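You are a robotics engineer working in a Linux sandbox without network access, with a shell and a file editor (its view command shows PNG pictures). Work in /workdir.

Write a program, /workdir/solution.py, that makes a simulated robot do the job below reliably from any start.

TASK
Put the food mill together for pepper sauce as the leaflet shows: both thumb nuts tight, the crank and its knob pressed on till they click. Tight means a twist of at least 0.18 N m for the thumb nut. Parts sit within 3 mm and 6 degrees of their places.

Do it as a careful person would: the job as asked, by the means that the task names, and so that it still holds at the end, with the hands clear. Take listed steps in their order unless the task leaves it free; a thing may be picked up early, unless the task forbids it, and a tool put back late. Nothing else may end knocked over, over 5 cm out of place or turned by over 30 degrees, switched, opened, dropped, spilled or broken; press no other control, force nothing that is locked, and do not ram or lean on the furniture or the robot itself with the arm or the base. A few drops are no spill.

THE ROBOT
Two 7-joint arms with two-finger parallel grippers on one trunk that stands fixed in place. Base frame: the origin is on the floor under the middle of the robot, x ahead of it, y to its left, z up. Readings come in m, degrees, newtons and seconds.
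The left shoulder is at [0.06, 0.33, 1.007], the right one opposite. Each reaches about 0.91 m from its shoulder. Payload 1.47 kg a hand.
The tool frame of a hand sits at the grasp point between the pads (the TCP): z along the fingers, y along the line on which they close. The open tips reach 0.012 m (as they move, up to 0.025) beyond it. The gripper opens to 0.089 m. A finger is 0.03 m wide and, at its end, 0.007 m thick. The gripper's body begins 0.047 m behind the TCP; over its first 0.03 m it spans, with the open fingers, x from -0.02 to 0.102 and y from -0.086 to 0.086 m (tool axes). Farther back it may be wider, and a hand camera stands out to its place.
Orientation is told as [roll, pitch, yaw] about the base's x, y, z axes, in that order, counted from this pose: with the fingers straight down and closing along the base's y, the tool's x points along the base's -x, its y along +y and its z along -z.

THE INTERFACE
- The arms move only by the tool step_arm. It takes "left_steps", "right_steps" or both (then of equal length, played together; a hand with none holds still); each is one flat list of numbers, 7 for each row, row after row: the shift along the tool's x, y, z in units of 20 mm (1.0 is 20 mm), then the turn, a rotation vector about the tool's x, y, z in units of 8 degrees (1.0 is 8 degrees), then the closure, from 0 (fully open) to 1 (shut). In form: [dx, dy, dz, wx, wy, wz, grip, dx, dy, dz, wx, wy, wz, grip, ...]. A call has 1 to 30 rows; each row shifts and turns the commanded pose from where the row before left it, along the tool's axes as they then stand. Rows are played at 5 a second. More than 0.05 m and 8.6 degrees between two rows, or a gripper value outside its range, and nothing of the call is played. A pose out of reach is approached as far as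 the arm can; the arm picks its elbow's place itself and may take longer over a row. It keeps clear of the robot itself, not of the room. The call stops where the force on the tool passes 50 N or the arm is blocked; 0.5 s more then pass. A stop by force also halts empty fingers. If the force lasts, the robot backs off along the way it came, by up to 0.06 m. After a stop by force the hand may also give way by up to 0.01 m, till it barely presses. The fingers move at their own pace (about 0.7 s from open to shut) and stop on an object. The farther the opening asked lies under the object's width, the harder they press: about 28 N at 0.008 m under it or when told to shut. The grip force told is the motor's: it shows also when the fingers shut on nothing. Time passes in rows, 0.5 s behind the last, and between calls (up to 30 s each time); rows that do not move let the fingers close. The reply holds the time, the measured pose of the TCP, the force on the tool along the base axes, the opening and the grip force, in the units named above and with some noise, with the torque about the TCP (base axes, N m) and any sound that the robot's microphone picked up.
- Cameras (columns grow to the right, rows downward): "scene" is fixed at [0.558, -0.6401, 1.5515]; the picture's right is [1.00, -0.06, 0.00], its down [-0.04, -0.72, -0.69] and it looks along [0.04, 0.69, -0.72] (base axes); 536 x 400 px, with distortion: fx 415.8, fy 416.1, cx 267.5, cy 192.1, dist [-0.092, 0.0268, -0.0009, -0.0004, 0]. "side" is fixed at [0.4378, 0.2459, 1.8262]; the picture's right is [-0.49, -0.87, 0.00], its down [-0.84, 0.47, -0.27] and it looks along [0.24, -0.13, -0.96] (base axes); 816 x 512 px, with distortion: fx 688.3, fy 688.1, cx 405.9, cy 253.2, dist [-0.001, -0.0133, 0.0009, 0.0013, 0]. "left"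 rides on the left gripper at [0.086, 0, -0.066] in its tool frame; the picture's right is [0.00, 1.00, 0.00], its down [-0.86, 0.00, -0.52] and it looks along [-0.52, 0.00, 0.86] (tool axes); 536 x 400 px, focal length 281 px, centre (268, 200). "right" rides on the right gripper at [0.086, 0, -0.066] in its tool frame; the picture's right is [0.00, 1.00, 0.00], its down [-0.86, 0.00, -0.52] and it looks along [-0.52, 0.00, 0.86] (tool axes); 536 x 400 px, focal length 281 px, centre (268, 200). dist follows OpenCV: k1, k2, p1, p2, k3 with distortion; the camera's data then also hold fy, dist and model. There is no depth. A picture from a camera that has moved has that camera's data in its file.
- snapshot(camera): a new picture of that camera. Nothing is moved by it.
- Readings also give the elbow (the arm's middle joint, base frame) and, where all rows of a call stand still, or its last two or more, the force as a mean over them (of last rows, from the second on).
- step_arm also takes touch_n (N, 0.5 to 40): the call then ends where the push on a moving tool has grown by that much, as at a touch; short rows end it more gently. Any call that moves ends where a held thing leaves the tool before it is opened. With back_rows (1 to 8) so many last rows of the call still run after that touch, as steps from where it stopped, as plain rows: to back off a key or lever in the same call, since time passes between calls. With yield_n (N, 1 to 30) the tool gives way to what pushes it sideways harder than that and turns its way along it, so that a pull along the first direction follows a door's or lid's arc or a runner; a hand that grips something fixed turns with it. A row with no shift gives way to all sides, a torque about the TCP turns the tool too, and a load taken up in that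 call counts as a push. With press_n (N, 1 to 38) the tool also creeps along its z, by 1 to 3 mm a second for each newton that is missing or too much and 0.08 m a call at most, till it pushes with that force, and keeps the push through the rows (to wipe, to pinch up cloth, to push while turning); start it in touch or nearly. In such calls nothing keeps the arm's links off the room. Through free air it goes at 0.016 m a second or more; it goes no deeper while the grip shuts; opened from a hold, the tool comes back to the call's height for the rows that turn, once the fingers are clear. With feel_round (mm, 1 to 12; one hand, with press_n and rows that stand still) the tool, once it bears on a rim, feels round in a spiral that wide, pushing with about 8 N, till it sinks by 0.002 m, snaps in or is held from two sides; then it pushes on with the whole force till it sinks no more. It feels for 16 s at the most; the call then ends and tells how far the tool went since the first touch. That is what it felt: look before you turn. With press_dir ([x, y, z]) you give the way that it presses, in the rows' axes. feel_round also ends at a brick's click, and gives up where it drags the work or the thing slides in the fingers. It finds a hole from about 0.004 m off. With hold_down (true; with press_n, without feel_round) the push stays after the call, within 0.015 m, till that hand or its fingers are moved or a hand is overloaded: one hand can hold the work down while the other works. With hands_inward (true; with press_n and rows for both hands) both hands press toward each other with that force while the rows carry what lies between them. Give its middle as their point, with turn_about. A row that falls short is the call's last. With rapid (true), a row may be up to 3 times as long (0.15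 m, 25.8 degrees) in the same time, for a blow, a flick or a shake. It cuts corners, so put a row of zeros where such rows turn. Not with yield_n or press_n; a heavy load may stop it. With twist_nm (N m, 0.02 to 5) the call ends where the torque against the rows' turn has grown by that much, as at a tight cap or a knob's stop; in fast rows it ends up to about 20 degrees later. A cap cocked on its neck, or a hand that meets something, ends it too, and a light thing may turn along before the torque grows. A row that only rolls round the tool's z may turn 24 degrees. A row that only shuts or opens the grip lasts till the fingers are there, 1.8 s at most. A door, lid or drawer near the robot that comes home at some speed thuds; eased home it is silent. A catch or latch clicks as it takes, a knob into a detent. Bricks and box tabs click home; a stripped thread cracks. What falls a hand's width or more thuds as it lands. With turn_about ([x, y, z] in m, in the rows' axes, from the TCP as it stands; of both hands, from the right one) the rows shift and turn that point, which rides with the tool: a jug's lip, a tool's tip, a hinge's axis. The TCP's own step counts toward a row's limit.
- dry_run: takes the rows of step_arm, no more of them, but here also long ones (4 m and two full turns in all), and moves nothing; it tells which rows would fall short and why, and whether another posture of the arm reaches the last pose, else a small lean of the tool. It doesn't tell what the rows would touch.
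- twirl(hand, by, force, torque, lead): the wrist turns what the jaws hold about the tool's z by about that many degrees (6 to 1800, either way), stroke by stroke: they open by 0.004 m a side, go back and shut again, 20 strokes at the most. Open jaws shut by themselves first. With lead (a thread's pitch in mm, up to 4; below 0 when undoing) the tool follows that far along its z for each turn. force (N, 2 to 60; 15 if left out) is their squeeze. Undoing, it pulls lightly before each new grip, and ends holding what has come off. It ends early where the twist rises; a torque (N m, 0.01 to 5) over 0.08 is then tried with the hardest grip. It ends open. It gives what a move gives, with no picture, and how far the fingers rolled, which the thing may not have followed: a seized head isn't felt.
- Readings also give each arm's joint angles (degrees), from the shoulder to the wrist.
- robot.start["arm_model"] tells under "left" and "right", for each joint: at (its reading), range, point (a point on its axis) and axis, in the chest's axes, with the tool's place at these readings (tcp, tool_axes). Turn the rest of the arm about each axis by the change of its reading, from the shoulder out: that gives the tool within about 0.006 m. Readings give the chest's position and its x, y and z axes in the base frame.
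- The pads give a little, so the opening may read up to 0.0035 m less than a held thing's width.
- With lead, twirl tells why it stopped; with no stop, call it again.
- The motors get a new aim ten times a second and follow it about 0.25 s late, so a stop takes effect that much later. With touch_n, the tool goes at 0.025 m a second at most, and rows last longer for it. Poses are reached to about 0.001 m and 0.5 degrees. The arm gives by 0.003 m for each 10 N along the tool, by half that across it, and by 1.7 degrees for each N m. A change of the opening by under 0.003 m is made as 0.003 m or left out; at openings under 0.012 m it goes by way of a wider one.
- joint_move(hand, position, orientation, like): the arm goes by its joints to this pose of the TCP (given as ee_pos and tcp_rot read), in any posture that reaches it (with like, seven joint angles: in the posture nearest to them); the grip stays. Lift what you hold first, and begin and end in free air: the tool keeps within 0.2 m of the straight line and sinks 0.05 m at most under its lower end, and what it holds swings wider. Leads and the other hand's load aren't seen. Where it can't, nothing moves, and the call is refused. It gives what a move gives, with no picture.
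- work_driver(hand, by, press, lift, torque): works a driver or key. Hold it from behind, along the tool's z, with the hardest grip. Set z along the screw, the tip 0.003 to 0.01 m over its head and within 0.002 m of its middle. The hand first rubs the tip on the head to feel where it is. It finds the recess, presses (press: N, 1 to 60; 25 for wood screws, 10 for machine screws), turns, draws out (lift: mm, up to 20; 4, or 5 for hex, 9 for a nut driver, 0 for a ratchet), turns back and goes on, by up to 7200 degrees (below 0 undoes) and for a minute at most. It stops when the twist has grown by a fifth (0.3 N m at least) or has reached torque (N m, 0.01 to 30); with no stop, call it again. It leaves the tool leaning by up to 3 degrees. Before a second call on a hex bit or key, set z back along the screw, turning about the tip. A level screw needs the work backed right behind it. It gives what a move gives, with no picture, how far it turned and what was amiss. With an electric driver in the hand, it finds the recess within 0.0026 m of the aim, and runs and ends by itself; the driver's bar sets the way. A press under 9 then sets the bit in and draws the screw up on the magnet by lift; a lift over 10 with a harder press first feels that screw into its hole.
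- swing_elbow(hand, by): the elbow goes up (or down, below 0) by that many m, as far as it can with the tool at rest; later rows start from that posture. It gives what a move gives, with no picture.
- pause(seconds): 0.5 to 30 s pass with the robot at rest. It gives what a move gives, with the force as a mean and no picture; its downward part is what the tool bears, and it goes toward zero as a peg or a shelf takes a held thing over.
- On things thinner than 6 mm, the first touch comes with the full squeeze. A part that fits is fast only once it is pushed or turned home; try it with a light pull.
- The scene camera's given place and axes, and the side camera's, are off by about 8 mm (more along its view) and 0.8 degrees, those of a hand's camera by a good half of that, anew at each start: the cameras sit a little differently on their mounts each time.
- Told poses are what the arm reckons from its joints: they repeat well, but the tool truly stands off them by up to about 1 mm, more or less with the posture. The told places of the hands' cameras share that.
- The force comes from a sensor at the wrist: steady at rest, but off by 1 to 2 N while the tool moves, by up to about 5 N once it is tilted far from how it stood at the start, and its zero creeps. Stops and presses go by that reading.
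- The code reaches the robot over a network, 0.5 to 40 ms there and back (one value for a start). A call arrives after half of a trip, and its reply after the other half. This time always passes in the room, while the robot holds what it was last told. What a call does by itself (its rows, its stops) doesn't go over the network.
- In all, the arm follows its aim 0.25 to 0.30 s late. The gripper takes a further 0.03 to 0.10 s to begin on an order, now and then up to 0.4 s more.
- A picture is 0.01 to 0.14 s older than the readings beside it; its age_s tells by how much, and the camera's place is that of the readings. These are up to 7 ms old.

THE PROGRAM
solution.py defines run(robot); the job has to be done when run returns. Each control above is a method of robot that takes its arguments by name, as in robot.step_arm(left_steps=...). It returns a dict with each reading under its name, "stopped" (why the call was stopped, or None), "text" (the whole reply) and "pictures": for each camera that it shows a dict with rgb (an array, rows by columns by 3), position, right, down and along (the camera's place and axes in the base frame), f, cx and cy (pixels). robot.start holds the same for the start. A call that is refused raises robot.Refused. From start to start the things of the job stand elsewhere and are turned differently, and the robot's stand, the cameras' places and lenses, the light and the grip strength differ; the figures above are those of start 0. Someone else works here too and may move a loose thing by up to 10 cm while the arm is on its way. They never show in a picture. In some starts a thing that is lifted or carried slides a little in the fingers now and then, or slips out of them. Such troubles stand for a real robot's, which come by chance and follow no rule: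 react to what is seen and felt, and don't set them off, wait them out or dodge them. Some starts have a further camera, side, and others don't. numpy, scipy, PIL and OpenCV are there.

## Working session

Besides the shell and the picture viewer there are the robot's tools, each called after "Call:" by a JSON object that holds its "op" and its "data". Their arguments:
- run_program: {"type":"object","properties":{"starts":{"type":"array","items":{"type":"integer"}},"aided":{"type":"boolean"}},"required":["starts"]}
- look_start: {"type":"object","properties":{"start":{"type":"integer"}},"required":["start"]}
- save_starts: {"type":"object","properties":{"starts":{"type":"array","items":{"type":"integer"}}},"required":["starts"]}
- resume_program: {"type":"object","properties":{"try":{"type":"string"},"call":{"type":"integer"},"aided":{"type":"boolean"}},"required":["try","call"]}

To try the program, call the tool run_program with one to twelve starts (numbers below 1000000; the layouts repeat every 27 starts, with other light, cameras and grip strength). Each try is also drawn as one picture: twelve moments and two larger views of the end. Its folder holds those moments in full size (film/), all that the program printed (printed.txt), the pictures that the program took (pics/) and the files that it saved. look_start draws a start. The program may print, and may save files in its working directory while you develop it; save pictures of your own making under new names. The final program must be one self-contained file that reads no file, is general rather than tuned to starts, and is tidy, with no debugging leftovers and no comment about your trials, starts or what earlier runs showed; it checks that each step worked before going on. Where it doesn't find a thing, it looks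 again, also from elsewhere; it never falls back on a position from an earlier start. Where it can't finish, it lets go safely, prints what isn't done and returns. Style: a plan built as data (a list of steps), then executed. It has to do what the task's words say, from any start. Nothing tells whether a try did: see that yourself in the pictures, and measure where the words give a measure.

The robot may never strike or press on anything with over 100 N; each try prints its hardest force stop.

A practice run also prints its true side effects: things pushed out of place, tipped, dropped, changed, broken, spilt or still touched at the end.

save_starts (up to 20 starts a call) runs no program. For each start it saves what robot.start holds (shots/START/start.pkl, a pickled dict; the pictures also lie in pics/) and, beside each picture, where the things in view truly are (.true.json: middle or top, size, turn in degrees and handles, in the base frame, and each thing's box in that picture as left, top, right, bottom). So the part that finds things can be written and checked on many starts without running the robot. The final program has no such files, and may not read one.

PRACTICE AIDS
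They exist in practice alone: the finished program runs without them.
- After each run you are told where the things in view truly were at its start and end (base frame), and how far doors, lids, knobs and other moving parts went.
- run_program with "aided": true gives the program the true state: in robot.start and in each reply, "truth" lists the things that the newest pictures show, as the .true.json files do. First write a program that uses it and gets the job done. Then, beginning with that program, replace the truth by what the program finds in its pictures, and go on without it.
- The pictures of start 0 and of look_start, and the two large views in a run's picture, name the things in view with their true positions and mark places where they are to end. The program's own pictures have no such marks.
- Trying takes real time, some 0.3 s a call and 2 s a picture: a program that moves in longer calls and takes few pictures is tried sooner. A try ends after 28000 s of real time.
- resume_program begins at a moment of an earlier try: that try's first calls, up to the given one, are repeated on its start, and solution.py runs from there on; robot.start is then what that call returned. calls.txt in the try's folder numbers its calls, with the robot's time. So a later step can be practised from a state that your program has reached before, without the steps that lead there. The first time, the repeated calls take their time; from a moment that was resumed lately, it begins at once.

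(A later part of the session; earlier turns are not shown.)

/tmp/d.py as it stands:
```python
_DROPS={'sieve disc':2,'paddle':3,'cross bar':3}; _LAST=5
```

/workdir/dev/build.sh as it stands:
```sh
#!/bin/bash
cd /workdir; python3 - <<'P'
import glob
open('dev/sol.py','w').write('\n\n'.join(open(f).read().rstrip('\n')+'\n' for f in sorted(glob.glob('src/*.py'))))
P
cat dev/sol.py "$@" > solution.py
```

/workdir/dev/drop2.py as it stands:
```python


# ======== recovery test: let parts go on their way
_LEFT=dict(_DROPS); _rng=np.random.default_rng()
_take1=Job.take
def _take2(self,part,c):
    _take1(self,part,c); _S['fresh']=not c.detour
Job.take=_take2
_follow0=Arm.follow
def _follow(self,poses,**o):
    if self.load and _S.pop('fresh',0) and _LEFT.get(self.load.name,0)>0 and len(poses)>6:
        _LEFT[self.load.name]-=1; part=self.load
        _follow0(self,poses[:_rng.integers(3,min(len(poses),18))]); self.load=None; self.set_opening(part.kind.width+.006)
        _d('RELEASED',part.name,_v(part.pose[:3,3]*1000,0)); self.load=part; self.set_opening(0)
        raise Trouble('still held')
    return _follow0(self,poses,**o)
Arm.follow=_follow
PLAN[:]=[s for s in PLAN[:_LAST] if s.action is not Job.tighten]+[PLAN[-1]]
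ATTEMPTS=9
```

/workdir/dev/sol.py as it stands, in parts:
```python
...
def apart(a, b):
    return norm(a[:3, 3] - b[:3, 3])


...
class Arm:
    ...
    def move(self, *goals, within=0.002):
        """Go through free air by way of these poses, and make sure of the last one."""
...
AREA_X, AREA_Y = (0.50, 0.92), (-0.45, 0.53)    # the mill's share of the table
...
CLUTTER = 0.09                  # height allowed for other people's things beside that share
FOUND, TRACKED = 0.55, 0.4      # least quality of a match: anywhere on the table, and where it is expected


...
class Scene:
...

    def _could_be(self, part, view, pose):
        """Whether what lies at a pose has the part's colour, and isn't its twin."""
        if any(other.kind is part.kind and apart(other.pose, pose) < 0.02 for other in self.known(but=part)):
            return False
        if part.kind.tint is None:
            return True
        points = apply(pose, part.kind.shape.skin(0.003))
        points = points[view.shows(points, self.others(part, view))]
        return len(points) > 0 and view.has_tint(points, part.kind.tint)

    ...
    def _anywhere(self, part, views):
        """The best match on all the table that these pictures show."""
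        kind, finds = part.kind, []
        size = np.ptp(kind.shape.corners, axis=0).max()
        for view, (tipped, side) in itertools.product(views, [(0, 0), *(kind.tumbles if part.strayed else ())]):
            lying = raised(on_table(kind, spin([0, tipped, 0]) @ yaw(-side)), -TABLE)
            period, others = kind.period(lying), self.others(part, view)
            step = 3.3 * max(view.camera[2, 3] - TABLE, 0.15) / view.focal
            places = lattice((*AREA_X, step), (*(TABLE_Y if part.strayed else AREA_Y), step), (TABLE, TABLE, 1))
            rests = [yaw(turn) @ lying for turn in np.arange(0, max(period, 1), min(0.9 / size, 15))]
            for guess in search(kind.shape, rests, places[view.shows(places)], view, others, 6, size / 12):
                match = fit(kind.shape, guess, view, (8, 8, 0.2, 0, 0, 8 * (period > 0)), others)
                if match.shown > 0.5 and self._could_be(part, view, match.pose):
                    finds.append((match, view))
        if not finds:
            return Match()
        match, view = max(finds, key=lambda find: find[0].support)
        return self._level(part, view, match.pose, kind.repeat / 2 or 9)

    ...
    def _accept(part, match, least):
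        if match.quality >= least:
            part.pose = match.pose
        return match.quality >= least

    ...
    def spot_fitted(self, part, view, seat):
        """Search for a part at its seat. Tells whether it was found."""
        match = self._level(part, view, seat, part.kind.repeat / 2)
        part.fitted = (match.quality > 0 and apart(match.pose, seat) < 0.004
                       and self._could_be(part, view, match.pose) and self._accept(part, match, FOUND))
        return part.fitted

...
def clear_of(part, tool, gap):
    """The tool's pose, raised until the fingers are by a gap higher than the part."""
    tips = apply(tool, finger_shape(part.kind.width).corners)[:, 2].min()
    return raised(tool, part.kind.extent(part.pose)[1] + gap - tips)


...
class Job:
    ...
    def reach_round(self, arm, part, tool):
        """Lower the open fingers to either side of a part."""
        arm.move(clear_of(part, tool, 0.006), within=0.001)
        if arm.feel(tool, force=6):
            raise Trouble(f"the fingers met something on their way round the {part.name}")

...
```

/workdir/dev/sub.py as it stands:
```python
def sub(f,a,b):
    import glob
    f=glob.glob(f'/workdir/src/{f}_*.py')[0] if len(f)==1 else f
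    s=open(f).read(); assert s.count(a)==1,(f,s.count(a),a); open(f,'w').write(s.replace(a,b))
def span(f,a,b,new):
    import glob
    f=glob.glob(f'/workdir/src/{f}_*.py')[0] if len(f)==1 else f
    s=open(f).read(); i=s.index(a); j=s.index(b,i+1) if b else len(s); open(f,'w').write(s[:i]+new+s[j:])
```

Call:
{"op": "run_program", "data": {"starts": [1,2,5,6,10,11], "aided": true}}

```text
start 1: the program ran to its end; ended at 313 s after 197 calls; force stops 0; side effects: none; picture: runs/025_start1/film.png
truly, at the start (base frame, m): food mill bowl middle [0.737, 0.095, 0.815], turned -89.0 degrees; sieve disc middle [0.587, 0.281, 0.751], turned 172.0 degrees; mill paddle middle [0.775, 0.315, 0.799], turned -115.0 degrees; spacer sleeve middle [0.673, 0.405, 0.751], turned -147.0 degrees; cross bar middle [0.665, -0.081, 0.748], turned -2.0 degrees; thumb nut middle [0.686, -0.211, 0.748], turned -180.0 degrees; thumb nut middle [0.624, -0.204, 0.748], turned -158.0 degrees; mill crank middle [0.742, -0.217, 0.751], turned -69.0 degrees; crank knob middle [0.651, -0.13, 0.759], turned -178.0 degrees
truly, at the end (base frame, m): food mill bowl middle [0.737, 0.095, 0.815], turned -89.0 degrees; sieve disc middle [0.624, 0.451, 0.752], turned -109.0 degrees; mill paddle middle [0.775, 0.315, 0.799], turned -115.0 degrees; spacer sleeve middle [0.665, 0.412, 0.751], turned 132.0 degrees; cross bar middle [0.665, -0.081, 0.748], turned -2.0 degrees; thumb nut middle [0.686, -0.211, 0.748], turned -180.0 degrees; thumb nut middle [0.624, -0.204, 0.748], turned -158.0 degrees; mill crank middle [0.742, -0.217, 0.751], turned -69.0 degrees; crank knob middle [0.651, -0.13, 0.759], turned -178.0 degrees; rubber bung middle [0.618, 0.549, 0.753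], turned 180.0 degrees; gift box left front ear middle [0.57, -0.551, 0.741], turned to -0.0 degrees (shut 90.0, open 0.0); gift box left inner wall middle [0.649, -0.479, 0.741], turned to -0.0 degrees (shut 90.0, open 0.0); gift box left wall top middle [0.649, -0.51, 0.741], turned to -0.0 degrees (shut 90.0, open 0.0); gift box left outer wall middle [0.649, -0.541, 0.741], turned to -0.0 degrees (shut 90.0, open 0.0); jar lid middle [0.598, 0.659, 0.757], turned 180.0 degrees; airlock cap middle [0.713, 0.564, 0.748], turned 180.0 degrees
truly, parts that move: gift box left front ear turns from 90 (shut) to 0 (open) degrees: -0 at the start, -0 to -0 on the way, -0 at the end; gift box left inner wall turns from 90 (shut) to 0 (open) degrees: -0 at the start, -0 to -0 on the way, -0 at the end; gift box left wall top turns from 90 (shut) to 0 (open) degrees: -0 at the start, -0 to -0 on the way, -0 at the end; gift box left outer wall turns from 90 (shut) to 0 (open) degrees: -0 at the start, -0 to -0 on the way, -0 at the end; gift box front wall turns from 90 (shut) to 0 (open) degrees: 0 at the start, 0 to 0 on the way, 0 at the end; gift box left back ear turns from 90 (shut) to 0 (open) degrees: 0 at the start, 0 to 0 on the way, 0 at the end
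64 trouble: the sieve disc slipped out of the fingers
102 trouble: the sieve disc slipped out of the fingers
129 trouble: the sieve disc isn't where it was
159 trouble: the sieve disc isn't where it was
189 trouble: the sieve disc isn't where it was
219 trouble: the sieve disc isn't where it was
249 trouble: the sieve disc isn't where it was
277 trouble: the sieve disc isn't where it was
306 trouble: the sieve disc isn't where it was
313 not done: put the sieve disc into the bowl; put the paddle on the disc's pin; put the sleeve on the shaft; put cpu 40s

start 2: the program ran to its end; ended at 324 s after 194 calls; force stops 0; side effects: none; picture: runs/025_start2/film.png
truly, at the start (base frame, m): food mill bowl middle [0.709, 0.099, 0.815], turned -91.0 degrees; sieve disc middle [0.598, 0.289, 0.751], turned 169.0 degrees; mill paddle middle [0.772, 0.312, 0.799], turned -66.0 degrees; spacer sleeve middle [0.696, 0.413, 0.751], turned -170.0 degrees; cross bar middle [0.667, -0.058, 0.748], turned 2.0 degrees; thumb nut middle [0.547, -0.125, 0.748], turned 158.0 degrees; thumb nut middle [0.633, -0.171, 0.748], turned -164.0 degrees; mill crank middle [0.728, -0.225, 0.751], turned -124.0 degrees; crank knob middle [0.711, -0.131, 0.759], turned 159.0 degrees; jar lid middle [0.598, 0.659, 0.757], turned -180.0 degrees; rubber bung middle [0.618, 0.549, 0.753], turned -180.0 degrees
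truly, at the end (base frame, m): food mill bowl middle [0.709, 0.099, 0.815], turned -91.0 degrees; sieve disc middle [0.665, 0.108, 0.819], turned 161.0 degrees; mill paddle middle [0.772, 0.312, 0.799], turned -66.0 degrees; spacer sleeve middle [0.696, 0.413, 0.751], turned -170.0 degrees; cross bar middle [0.667, -0.058, 0.748], turned 2.0 degrees; thumb nut middle [0.547, -0.125, 0.748], turned 158.0 degrees; thumb nut middle [0.633, -0.171, 0.748], turned -164.0 degrees; mill crank middle [0.728, -0.225, 0.751], turned -124.0 degrees; crank knob middle [0.711, -0.131, 0.759], turned 159.0 degrees; rubber bung middle [0.618, 0.549, 0.753], turned -180.0 degrees; gift box left front ear middle [0.571, -0.55, 0.741], turned to -0.0 degrees (shut 90.0, open 0.0); gift box left inner wall middle [0.649, -0.479, 0.741], turned to -0.0 degrees (shut 90.0, open 0.0); gift box left wall top middle [0.649, -0.51, 0.741], turned to -0.0 degrees (shut 90.0, open 0.0); gift box left outer wall middle [0.649, -0.541, 0.741], turned to -0.0 degrees (shut 90.0, open 0.0); jar lid middle [0.598, 0.659, 0.757], turned -180.0 degrees; airlock cap middle [0.713, 0.564, 0.748], turned 180.0 degrees
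truly, parts that move: gift box left front ear turns from 90 (shut) to 0 (open) degrees: -0 at the start, -0 to -0 on the way, -0 at the end; gift box left inner wall turns from 90 (shut) to 0 (open) degrees: -0 at the start, -0 to -0 on the way, -0 at the end; gift box left wall top turns from 90 (shut) to 0 (open) degrees: -0 at the start, -0 to -0 on the way, -0 at the end; gift box left outer wall turns from 90 (shut) to 0 (open) degrees: -0 at the start, -0 to -0 on the way, -0 at the end; gift box front wall turns from 90 (shut) to 0 (open) degrees: 0 at the start, 0 to 0 on the way, 0 at the end; gift box left back ear turns from 90 (shut) to 0 (open) degrees: 0 at the start, 0 to 0 on the way, 0 at the end
67 trouble: the sieve disc slipped out of the fingers
94 trouble: the sieve disc isn't where it was
128 trouble: the sieve disc isn't where it was
161 trouble: the sieve disc isn't where it was
191 trouble: the sieve disc isn't where it was
223 trouble: the sieve disc isn't where it was
254 trouble: the sieve disc isn't where it was
286 trouble: the sieve disc isn't where it was
317 trouble: the sieve disc isn't where it was
324 not done: put the sieve disc into the bowl; put the paddle on the disc's pin; put the sleeve on the shaft; put cpu 41s

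start 5: the program ran to its end; ended at 254 s after 158 calls; force stops 0; side effects: fm disc on the floor; picture: runs/025_start5/film.png
truly, at the start (base frame, m): food mill bowl middle [0.721, 0.091, 0.815], turned -86.0 degrees; sieve disc middle [0.612, 0.294, 0.751], turned -177.0 degrees; mill paddle middle [0.746, 0.32, 0.799], turned -106.0 degrees; spacer sleeve middle [0.686, 0.409, 0.751], turned 146.0 degrees; cross bar middle [0.689, -0.063, 0.748], turned -3.0 degrees; thumb nut middle [0.558, -0.143, 0.748], turned -151.0 degrees; thumb nut middle [0.578, -0.238, 0.748], turned 168.0 degrees; mill crank middle [0.652, -0.206, 0.751], turned -81.0 degrees; crank knob middle [0.823, -0.173, 0.759], turned -177.0 degrees
truly, at the end (base frame, m): food mill bowl middle [0.721, 0.091, 0.815], turned -86.0 degrees; sieve disc middle [-0.125, 0.357, 0.011], turned 56.0 degrees; mill paddle middle [0.746, 0.32, 0.799], turned -106.0 degrees; spacer sleeve middle [0.686, 0.409, 0.751], turned 146.0 degrees; cross bar middle [0.689, -0.063, 0.748], turned -3.0 degrees; thumb nut middle [0.558, -0.143, 0.748], turned -151.0 degrees; thumb nut middle [0.578, -0.238, 0.748], turned 168.0 degrees; mill crank middle [0.652, -0.206, 0.751], turned -81.0 degrees; crank knob middle [0.823, -0.173, 0.759], turned -177.0 degrees; rubber bung middle [0.618, 0.549, 0.753], turned 180.0 degrees; gift box left front ear middle [0.57, -0.551, 0.741], turned to -0.0 degrees (shut 90.0, open 0.0); gift box left inner wall middle [0.649, -0.479, 0.741], turned to -0.0 degrees (shut 90.0, open 0.0); gift box left wall top middle [0.649, -0.51, 0.741], turned to -0.0 degrees (shut 90.0, open 0.0); gift box left outer wall middle [0.649, -0.541, 0.741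], turned to -0.0 degrees (shut 90.0, open 0.0); jar lid middle [0.589, 0.651, 0.757], turned 179.0 degrees; airlock cap middle [0.713, 0.564, 0.748], turned 180.0 degrees
truly, parts that move: gift box left front ear turns from 90 (shut) to 0 (open) degrees: -0 at the start, -0 to -0 on the way, -0 at the end; gift box left inner wall turns from 90 (shut) to 0 (open) degrees: -0 at the start, -0 to -0 on the way, -0 at the end; gift box left wall top turns from 90 (shut) to 0 (open) degrees: -0 at the start, -0 to -0 on the way, -0 at the end; gift box left outer wall turns from 90 (shut) to 0 (open) degrees: -0 at the start, -0 to -0 on the way, -0 at the end; gift box front wall turns from 90 (shut) to 0 (open) degrees: 0 at the start, 0 to 0 on the way, 0 at the end; gift box left back ear turns from 90 (shut) to 0 (open) degrees: 0 at the start, 0 to 0 on the way, 0 at the end
67 trouble: the sieve disc slipped out of the fingers
96 trouble: the sieve disc isn't where it was
126 trouble: the sieve disc isn't where it was
156 trouble: the sieve disc isn't where it was
190 trouble: the left arm doesn't reach its aim
200 trouble: the left arm doesn't reach its aim
211 trouble: the fingers met something on their way round the sieve disc
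217 trouble: the sieve disc isn't where it was
248 trouble: the sieve disc isn't where it was
254 not done: put the sieve disc into the bowl; put the paddle on the disc's pin; put the sleeve on the shaft; put cpu 39s

start 6: the program ran to its end; ended at 275 s after 164 calls; force stops 0; side effects: none; picture: runs/025_start6/film.png
truly, at the start (base frame, m): food mill bowl middle [0.695, 0.098, 0.815], turned -97.0 degrees; sieve disc middle [0.595, 0.294, 0.751], turned -180.0 degrees; mill paddle middle [0.814, 0.318, 0.799], turned -114.0 degrees; spacer sleeve middle [0.574, 0.383, 0.751], turned 164.0 degrees; cross bar middle [0.673, -0.067, 0.748], turned 6.0 degrees; thumb nut middle [0.624, -0.184, 0.748], turned -158.0 degrees; thumb nut middle [0.578, -0.246, 0.748], turned 152.0 degrees; mill crank middle [0.75, -0.219, 0.751], turned -125.0 degrees; crank knob middle [0.718, -0.129, 0.759], turned 164.0 degrees
truly, at the end (base frame, m): food mill bowl middle [0.697, 0.099, 0.815], turned -98.0 degrees; sieve disc middle [0.643, 0.112, 0.818], turned 177.0 degrees; mill paddle middle [0.814, 0.318, 0.799], turned -114.0 degrees; spacer sleeve middle [0.574, 0.383, 0.751], turned 164.0 degrees; cross bar middle [0.673, -0.067, 0.748], turned 6.0 degrees; thumb nut middle [0.624, -0.184, 0.748], turned -158.0 degrees; thumb nut middle [0.578, -0.246, 0.748], turned 152.0 degrees; mill crank middle [0.75, -0.219, 0.751], turned -125.0 degrees; crank knob middle [0.718, -0.129, 0.759], turned 164.0 degrees; gift box left front ear middle [0.571, -0.55, 0.741], turned to -0.0 degrees (shut 90.0, open 0.0); rubber bung middle [0.618, 0.549, 0.753], turned -180.0 degrees; gift box left inner wall middle [0.649, -0.479, 0.741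], turned to -0.0 degrees (shut 90.0, open 0.0); gift box left wall top middle [0.649, -0.51, 0.741], turned to -0.0 degrees (shut 90.0, open 0.0); gift box left outer wall middle [0.649, -0.541, 0.741], turned to -0.0 degrees (shut 90.0, open 0.0); jar lid middle [0.598, 0.659, 0.757], turned -180.0 degrees; airlock cap middle [0.713, 0.564, 0.748], turned 180.0 degrees
truly, parts that move: gift box left front ear turns from 90 (shut) to 0 (open) degrees: -0 at the start, -0 to -0 on the way, -0 at the end; gift box left inner wall turns from 90 (shut) to 0 (open) degrees: -0 at the start, -0 to -0 on the way, -0 at the end; gift box left wall top turns from 90 (shut) to 0 (open) degrees: -0 at the start, -0 to -0 on the way, -0 at the end; gift box left outer wall turns from 90 (shut) to 0 (open) degrees: -0 at the start, -0 to -0 on the way, -0 at the end; gift box front wall turns from 90 (shut) to 0 (open) degrees: 0 at the start, 0 to 0 on the way, 0 at the end; gift box left back ear turns from 90 (shut) to 0 (open) degrees: 0 at the start, 0 to 0 on the way, 0 at the end
62 trouble: the fingers didn't get hold of the sieve disc
69 trouble: the sieve disc needs another grip
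87 trouble: the sieve disc slipped out of the fingers
115 trouble: the sieve disc isn't where it was
146 trouble: the sieve disc isn't where it was
176 trouble: the sieve disc isn't where it was
207 trouble: the sieve disc isn't where it was
237 trouble: the sieve disc isn't where it was
268 trouble: the sieve disc isn't where it was
275 not done: put the sieve disc into the bowl; put the paddle on the disc's pin; put the sleeve on the shaft; put cpu 39s

start 10: the program ran to its end; ended at 138 s after 75 calls; force stops 0; side effects: none; picture: runs/025_start10/film.png
truly, at the start (base frame, m): food mill bowl middle [0.716, 0.09, 0.815], turned -86.0 degrees; sieve disc middle [0.616, 0.288, 0.751], turned 175.0 degrees; mill paddle middle [0.79, 0.314, 0.799], turned -68.0 degrees; spacer sleeve middle [0.694, 0.41, 0.751], turned 149.0 degrees; cross bar middle [0.652, -0.065, 0.748], turned 2.0 degrees; thumb nut middle [0.556, -0.142, 0.748], turned -159.0 degrees; thumb nut middle [0.559, -0.244, 0.748], turned -158.0 degrees; mill crank middle [0.631, -0.166, 0.751], turned -115.0 degrees; crank knob middle [0.718, -0.166, 0.759], turned -145.0 degrees
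truly, at the end (base frame, m): food mill bowl middle [0.716, 0.09, 0.815], turned -86.0 degrees; sieve disc middle [0.667, 0.092, 0.818], turned 174.0 degrees; mill paddle middle [0.79, 0.314, 0.799], turned -68.0 degrees; spacer sleeve middle [0.694, 0.41, 0.751], turned 149.0 degrees; cross bar middle [0.652, -0.065, 0.748], turned 2.0 degrees; thumb nut middle [0.556, -0.142, 0.748], turned -159.0 degrees; thumb nut middle [0.559, -0.244, 0.748], turned -158.0 degrees; mill crank middle [0.631, -0.166, 0.751], turned -115.0 degrees; crank knob middle [0.718, -0.166, 0.759], turned -145.0 degrees; rubber bung middle [0.618, 0.549, 0.753], turned 180.0 degrees; gift box left front ear middle [0.57, -0.551, 0.741], turned to -0.0 degrees (shut 90.0, open 0.0); gift box left inner wall middle [0.649, -0.479, 0.741], turned to -0.0 degrees (shut 90.0, open 0.0); gift box left wall top middle [0.649, -0.51, 0.741], turned to -0.0 degrees (shut 90.0, open 0.0); gift box left outer wall middle [0.649, -0.541, 0.741], turned to -0.0 degrees (shut 90.0, open 0.0); jar lid middle [0.598, 0.659, 0.757], turned 180.0 degrees; airlock cap middle [0.713, 0.564, 0.748], turned 180.0 degrees
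truly, parts that move: gift box left front ear turns from 90 (shut) to 0 (open) degrees: -0 at the start, -0 to -0 on the way, -0 at the end; gift box left inner wall turns from 90 (shut) to 0 (open) degrees: -0 at the start, -0 to -0 on the way, -0 at the end; gift box left wall top turns from 90 (shut) to 0 (open) degrees: -0 at the start, -0 to -0 on the way, -0 at the end; gift box left outer wall turns from 90 (shut) to 0 (open) degrees: -0 at the start, -0 to -0 on the way, -0 at the end; gift box front wall turns from 90 (shut) to 0 (open) degrees: 0 at the start, 0 to 0 on the way, 0 at the end; gift box left back ear turns from 90 (shut) to 0 (open) degrees: 0 at the start, 0 to 0 on the way, 0 at the end; gift box left lid wing turns from 90 (shut) to 0 (open) degrees: 0 at the start, 0 to 0 on the way, 0 at the end
67 trouble: the sieve disc slipped out of the fingers
133 trouble: the sieve disc is nowhere to be seen
138 not done: put the sieve disc into the bowl; put the paddle on the disc's pin; put the sleeve on the shaft; put cpu 34s

start 11: the program ran to its end; ended at 174 s after 113 calls; force stops 1, the hardest at 50 N; side effects: none; picture: runs/025_start11/film.png
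truly, at the start (base frame, m): food mill bowl middle [0.689, 0.095, 0.815], turned -89.0 degrees; sieve disc middle [0.574, 0.326, 0.751], turned 171.0 degrees; mill paddle middle [0.756, 0.324, 0.799], turned -71.0 degrees; spacer sleeve middle [0.668, 0.396, 0.751], turned -175.0 degrees; cross bar middle [0.706, -0.075, 0.748], turned 6.0 degrees; thumb nut middle [0.541, -0.145, 0.748], turned 171.0 degrees; thumb nut middle [0.687, -0.189, 0.748], turned -152.0 degrees; mill crank middle [0.615, -0.191, 0.751], turned -87.0 degrees; crank knob middle [0.755, -0.135, 0.759], turned 168.0 degrees
truly, at the end (base frame, m): food mill bowl middle [0.689, 0.095, 0.815], turned -89.0 degrees; sieve disc middle [0.555, 0.261, 0.752], turned -77.0 degrees; mill paddle middle [0.756, 0.324, 0.799], turned -71.0 degrees; spacer sleeve middle [0.668, 0.396, 0.751], turned -175.0 degrees; cross bar middle [0.706, -0.075, 0.748], turned 6.0 degrees; thumb nut middle [0.541, -0.145, 0.748], turned 171.0 degrees; thumb nut middle [0.687, -0.189, 0.748], turned -152.0 degrees; mill crank middle [0.615, -0.191, 0.751], turned -87.0 degrees; crank knob middle [0.755, -0.135, 0.759], turned 168.0 degrees; rubber bung middle [0.618, 0.549, 0.753], turned 180.0 degrees; gift box left front ear middle [0.57, -0.551, 0.741], turned to -0.0 degrees (shut 90.0, open 0.0); gift box left inner wall middle [0.649, -0.479, 0.741], turned to -0.0 degrees (shut 90.0, open 0.0); gift box left wall top middle [0.649, -0.51, 0.741], turned to -0.0 degrees (shut 90.0, open 0.0); gift box left outer wall middle [0.649, -0.541, 0.741], turned to -0.0 degrees (shut 90.0, open 0.0); jar lid middle [0.565, 0.652, 0.757], turned -179.0 degrees; airlock cap middle [0.713, 0.564, 0.748], turned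 180.0 degrees
truly, parts that move: gift box left front ear turns from 90 (shut) to 0 (open) degrees: -0 at the start, -0 to -0 on the way, -0 at the end; gift box left inner wall turns from 90 (shut) to 0 (open) degrees: -0 at the start, -0 to -0 on the way, -0 at the end; gift box left wall top turns from 90 (shut) to 0 (open) degrees: -0 at the start, -0 to -0 on the way, -0 at the end; gift box left outer wall turns from 90 (shut) to 0 (open) degrees: -0 at the start, -0 to -0 on the way, -0 at the end; gift box front wall turns from 90 (shut) to 0 (open) degrees: 0 at the start, 0 to 0 on the way, 0 at the end; gift box left back ear turns from 90 (shut) to 0 (open) degrees: 0 at the start, 0 to 0 on the way, 0 at the end
67 trouble: the sieve disc slipped out of the fingers
97 trouble: the left arm was stopped: stopped in row 2 (left hand): the force on the tool passed its limit at 50 
106 trouble: the left arm doesn't reach its aim
116 trouble: the left arm doesn't reach its aim
126 trouble: the left arm doesn't reach its aim
136 trouble: the left arm doesn't reach its aim
146 trouble: the left arm doesn't reach its aim
157 trouble: the left arm doesn't reach its aim
168 trouble: the left arm doesn't reach its aim
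174 not done: put the sieve disc into the bowl; put the paddle on the disc's pin; put the sleeve on the shaft; put cpu 34s
```

```bash
cd /workdir; for s in 1 2 5 6 10 11; do echo == $s; grep -v "track_mill" runs/025_start$s/dbg.txt | awk '/RELEASED/{f=1} f' | cut -c1-175 | head -$([ $s = 1 ] && echo 12 || ([ $s = 5 ] && echo 28 || echo 8)); done
```

```text
== 1
63 RELEASED sieve disc [609 239 896]
64 c25   trouble: the sieve disc slipped out of the fingers
82   v10 spot sieve disc q0.66/1.00 e[1.1 0.3 0.5] 0.7s
82 take sieve disc left tilt15>15 az0>0 from[611 238 740] to[688 93 800] lean0>0 cost0.1
92   v11 track_loose sieve disc q0.74/0.83 e[0.4 0.1 0.3] 0.3s
96   c48 l {'touch_n': 6} [614.8 238.4 773.3] F [0.7 -0.1 -0.4] Mz -0.01 w 0.024 0.0
101   c51 l {} [633.5 206.0 938.1] F [0.5 0.1 -0.9] Mz -0.02 w 0.0159 0.0 heard: thud
101 RELEASED sieve disc [628 206 905]
102 c52   trouble: the sieve disc slipped out of the fingers
119   v16 spot sieve disc q0.69/0.71 e[-25.3 206.6 -0.5] lean0.0/179 0.9s
119 take sieve disc left tilt15>15 az30>-0 from[599 658 740] to[688 93 800] lean0>0 cost2.4
129   v17 track_loose sieve disc q0.35/0.83 e[-25.4 208.0 -0.5] lean0.0/179 0.4s
== 2
66 RELEASED sieve disc [648 137 903]
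67 c25   trouble: the sieve disc slipped out of the fingers
85   v10 spot sieve disc q0.67/0.77 e[-66.1 549.9 -67.5] lean0.0/21 0.8s
85 take sieve disc left tilt15>15 az30>-0 from[599 658 740] to[660 100 799] lean0>0 cost2.4
94   v11 track_loose sieve disc q0.24/0.82 e[-66.6 550.6 -67.5] lean0.0/21 0.3s
94 c45   trouble: the sieve disc isn't where it was
118   v16 spot sieve disc q0.73/0.67 e[-65.8 549.4 -67.5] lean0.0/21 0.8s
118 take sieve disc left tilt15>15 az30>-0 from[599 657 740] to[660 100 799] lean0>0 cost2.4
== 5
66 RELEASED sieve disc [634 218 904]
67   c25 l {} [639.1 218.3 938.2] F [-0.2 -0.1 -0.2] Mz -0.01 w 0.0 22.2 heard: thud
67 c25   trouble: the sieve disc slipped out of the fingers
86   v10 spot sieve disc q0.64/0.83 e[724.8 298.6 740.5] 0.8s
86 take sieve disc left tilt15>15 az30>-0 from[600 656 740] to[673 88 799] lean0>0 cost2.4
96   v11 track_loose sieve disc q0.31/0.83 e[724.5 300.4 740.5] 0.3s
96 c46   trouble: the sieve disc isn't where it was
116   v16 spot sieve disc q0.69/0.80 e[724.5 298.7 740.5] 0.9s
116 take sieve disc left tilt15>15 az30>-0 from[599 656 740] to[673 88 799] lean0>0 cost2.4
126   v17 track_loose sieve disc q0.40/0.83 e[724.3 301.7 740.5] 0.3s
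126 c66   trouble: the sieve disc isn't where it was
147   v22 spot sieve disc q0.65/0.82 e[724.7 298.8 740.5] 0.9s
147 take sieve disc left tilt15>15 az30>-0 from[600 656 740] to[673 88 799] lean0>0 cost2.4
156   v23 track_loose sieve disc q0.37/0.83 e[724.5 301.4 740.5] 0.3s
156 c86   trouble: the sieve disc isn't where it was
177   v28 spot sieve disc q0.69/0.76 e[725.6 299.1 740.5] 0.9s
177 take sieve disc left tilt15>15 az30>-0 from[601 656 740] to[673 88 799] lean0>0 cost2.4
187   v29 track_loose sieve disc q0.41/0.83 e[724.4 301.7 740.5] 0.3s
190 c110   trouble: the left arm doesn't reach its aim
194 take sieve disc left tilt15>15 az30>-0 from[599 659 740] to[673 88 799] lean0>0 cost2.4
197   v30 track_loose sieve disc q0.44/0.81 e[719.8 298.6 740.5] 0.3s
200 c119   trouble: the left arm doesn't reach its aim
204 take sieve disc left tilt15>15 az30>-0 from[595 656 740] to[673 88 799] lean0>0 cost2.4
207   v31 track_loose sieve disc q0.43/0.81 e[714.1 295.5 740.5] 0.3s
211   c129 l {'touch_n': 6} [595.2 655.7 802.0] F [-0.9 -0.1 2.7] Mz -0.02 w 0.0143 0.1 stopped in row 3 (left hand): touch
211 c129   trouble: the fingers met something on their way round the sieve disc
214 take sieve disc left tilt15>15 az30>-0 from[589 652 740] to[673 88 799] lean0>0 cost2.4
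217   v32 track_loose sieve disc q0.39/0.82 e[715.0 294.4 740.5] 0.3s
== 6
86 RELEASED sieve disc [640 139 905]
87 c39   trouble: the sieve disc slipped out of the fingers
105   v12 spot sieve disc q0.59/0.64 e[-43.8 545.2 -66.5] lean0.0/16 0.9s
105 take sieve disc left tilt15>15 az30>-0 from[599 657 740] to[647 103 800] lean0>0 cost2.4
115   v13 track_loose sieve disc q0.14/0.83 e[-44.4 546.7 -66.5] lean0.0/16 0.2s
115 c59   trouble: the sieve disc isn't where it was
136   v18 spot sieve disc q0.63/0.62 e[-43.2 545.2 -66.5] lean0.0/16 0.9s
136 take sieve disc left tilt15>15 az30>-0 from[600 657 740] to[647 103 800] lean0>0 cost2.4
== 10
66 RELEASED sieve disc [649 159 905]
67 c25   trouble: the sieve disc slipped out of the fingers
87   v10 spot sieve disc q0.48/0.54 e[-0.6 16.8 -66.5] lean0.0/12 0.8s
96   v11 spot_fitted sieve disc q0.58/0.68 e[-0.0 1.2 -6.5] lean0.0/12 0.1s
114   v16 spot sieve disc q0.46/0.53 e[-30.4 -0.0 -66.5] lean0.0/12 0.8s
133   v21 spot sieve disc q0.49/1.00 e[-67.8 566.2 -66.5] lean0.0/12 0.8s
133 c71   trouble: the sieve disc is nowhere to be seen
137 c73 done: let go
== 11
66 RELEASED sieve disc [605 217 904]
67 c25   trouble: the sieve disc slipped out of the fingers
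85   v10 spot sieve disc q0.67/0.77 e[41.2 400.6 -0.5] lean0.0/156 0.9s
85 take sieve disc left tilt15>15 az30>-0 from[601 657 740] to[641 92 799] lean0>0 cost2.4
95   v11 track_loose sieve disc q0.45/0.84 e[41.2 402.3 -0.5] lean0.0/156 0.4s
97   c46 l {} [603.9 660.6 802.5] F [1.3 -0.2 1.4] Mz -0.01 w 0.0236 0.1 stops so far: 1, the hardest at 50 N stopped in row 2 (left hand): the force on the tool passed its li
97 c46   trouble: the left arm was stopped: stopped in row 2 (left hand): the force on the tool passed its limit at 50 N (the readings are from after the stop); the commanded 
98   c47 r {} [499.5 -411.6 1037.4] F [0.2 -0.2 0.5] Mz 0.01 w 0.0888 0.0 stops so far: 1, the hardest at 50 N
```

View /workdir/runs/025_start11/film.png

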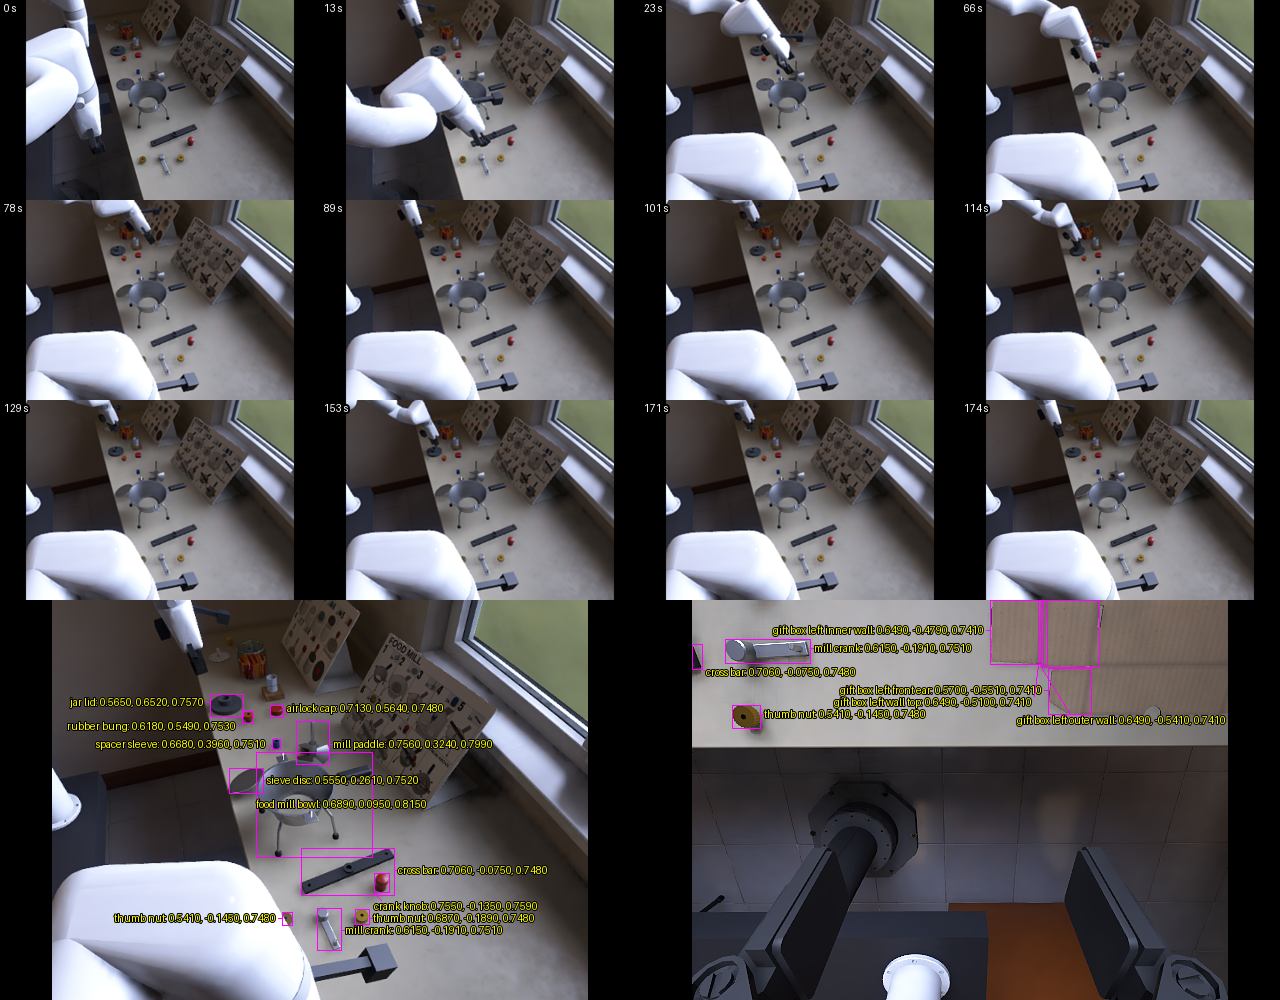

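```bash
cd /workdir
python3 - <<'E'
import sys; sys.path.insert(0,'dev')
from sub import *
sub('d','''FOUND, TRACKED = 0.55, 0.4      # least quality of a match: anywhere on the table, and where it is expected
''','''# The least quality of a match: where it is expected, elsewhere in the mill's share, among other people's things.
TRACKED, FOUND, CERTAIN = 0.4, 0.55, 0.78
''')
sub('d','''    def _could_be(self, part, view, pose):
        """Whether what lies at a pose has the part's colour, and isn't its twin."""
''','''    def _could_be(self, part, view, match):
        """Whether what matches has the part's colour, and is neither its twin nor a stranger's thing."""
        pose = match.pose
        if match.quality < (0.25 if AREA_Y[0] < pose[1, 3] < AREA_Y[1] else CERTAIN):
            return False
''')
sub('d','self._could_be(part, view, match.pose):\n                    finds','self._could_be(part, view, match):\n                    finds')
sub('d','''        part.fitted = (match.quality > 0 and apart(match.pose, seat) < 0.004
                       and self._could_be(part, view, match.pose) and self._accept(part, match, FOUND))''','''        part.fitted = (self._could_be(part, view, match) and apart(match.pose, seat) < 0.004
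                       and self._accept(part, match, FOUND))''')
sub('f','arm.move(clear_of(part, tool, 0.006), within=0.001)','arm.move(clear_of(part, tool, 0.015), within=0.001)')
E
printf "_DROPS={'paddle':2,'cross bar':3}; _LAST=5\n" > /tmp/d.py; sed -i 's/^ATTEMPTS=9/ATTEMPTS=6/' dev/drop2.py; bash dev/build.sh dev/dbg.py /tmp/d.py dev/drop2.py && python3 -c "import solution"; cat runs/0{16,17,19,23,24}_*/dbg.txt | grep -o "the [a-z ]* slipped" | sort | uniq -c
```

```text
      8 the crank slipped
      3 the cross bar slipped
      1 the knob slipped
      1 the right nut slipped
      2 the sieve disc slipped
      1 the sleeve slipped
```

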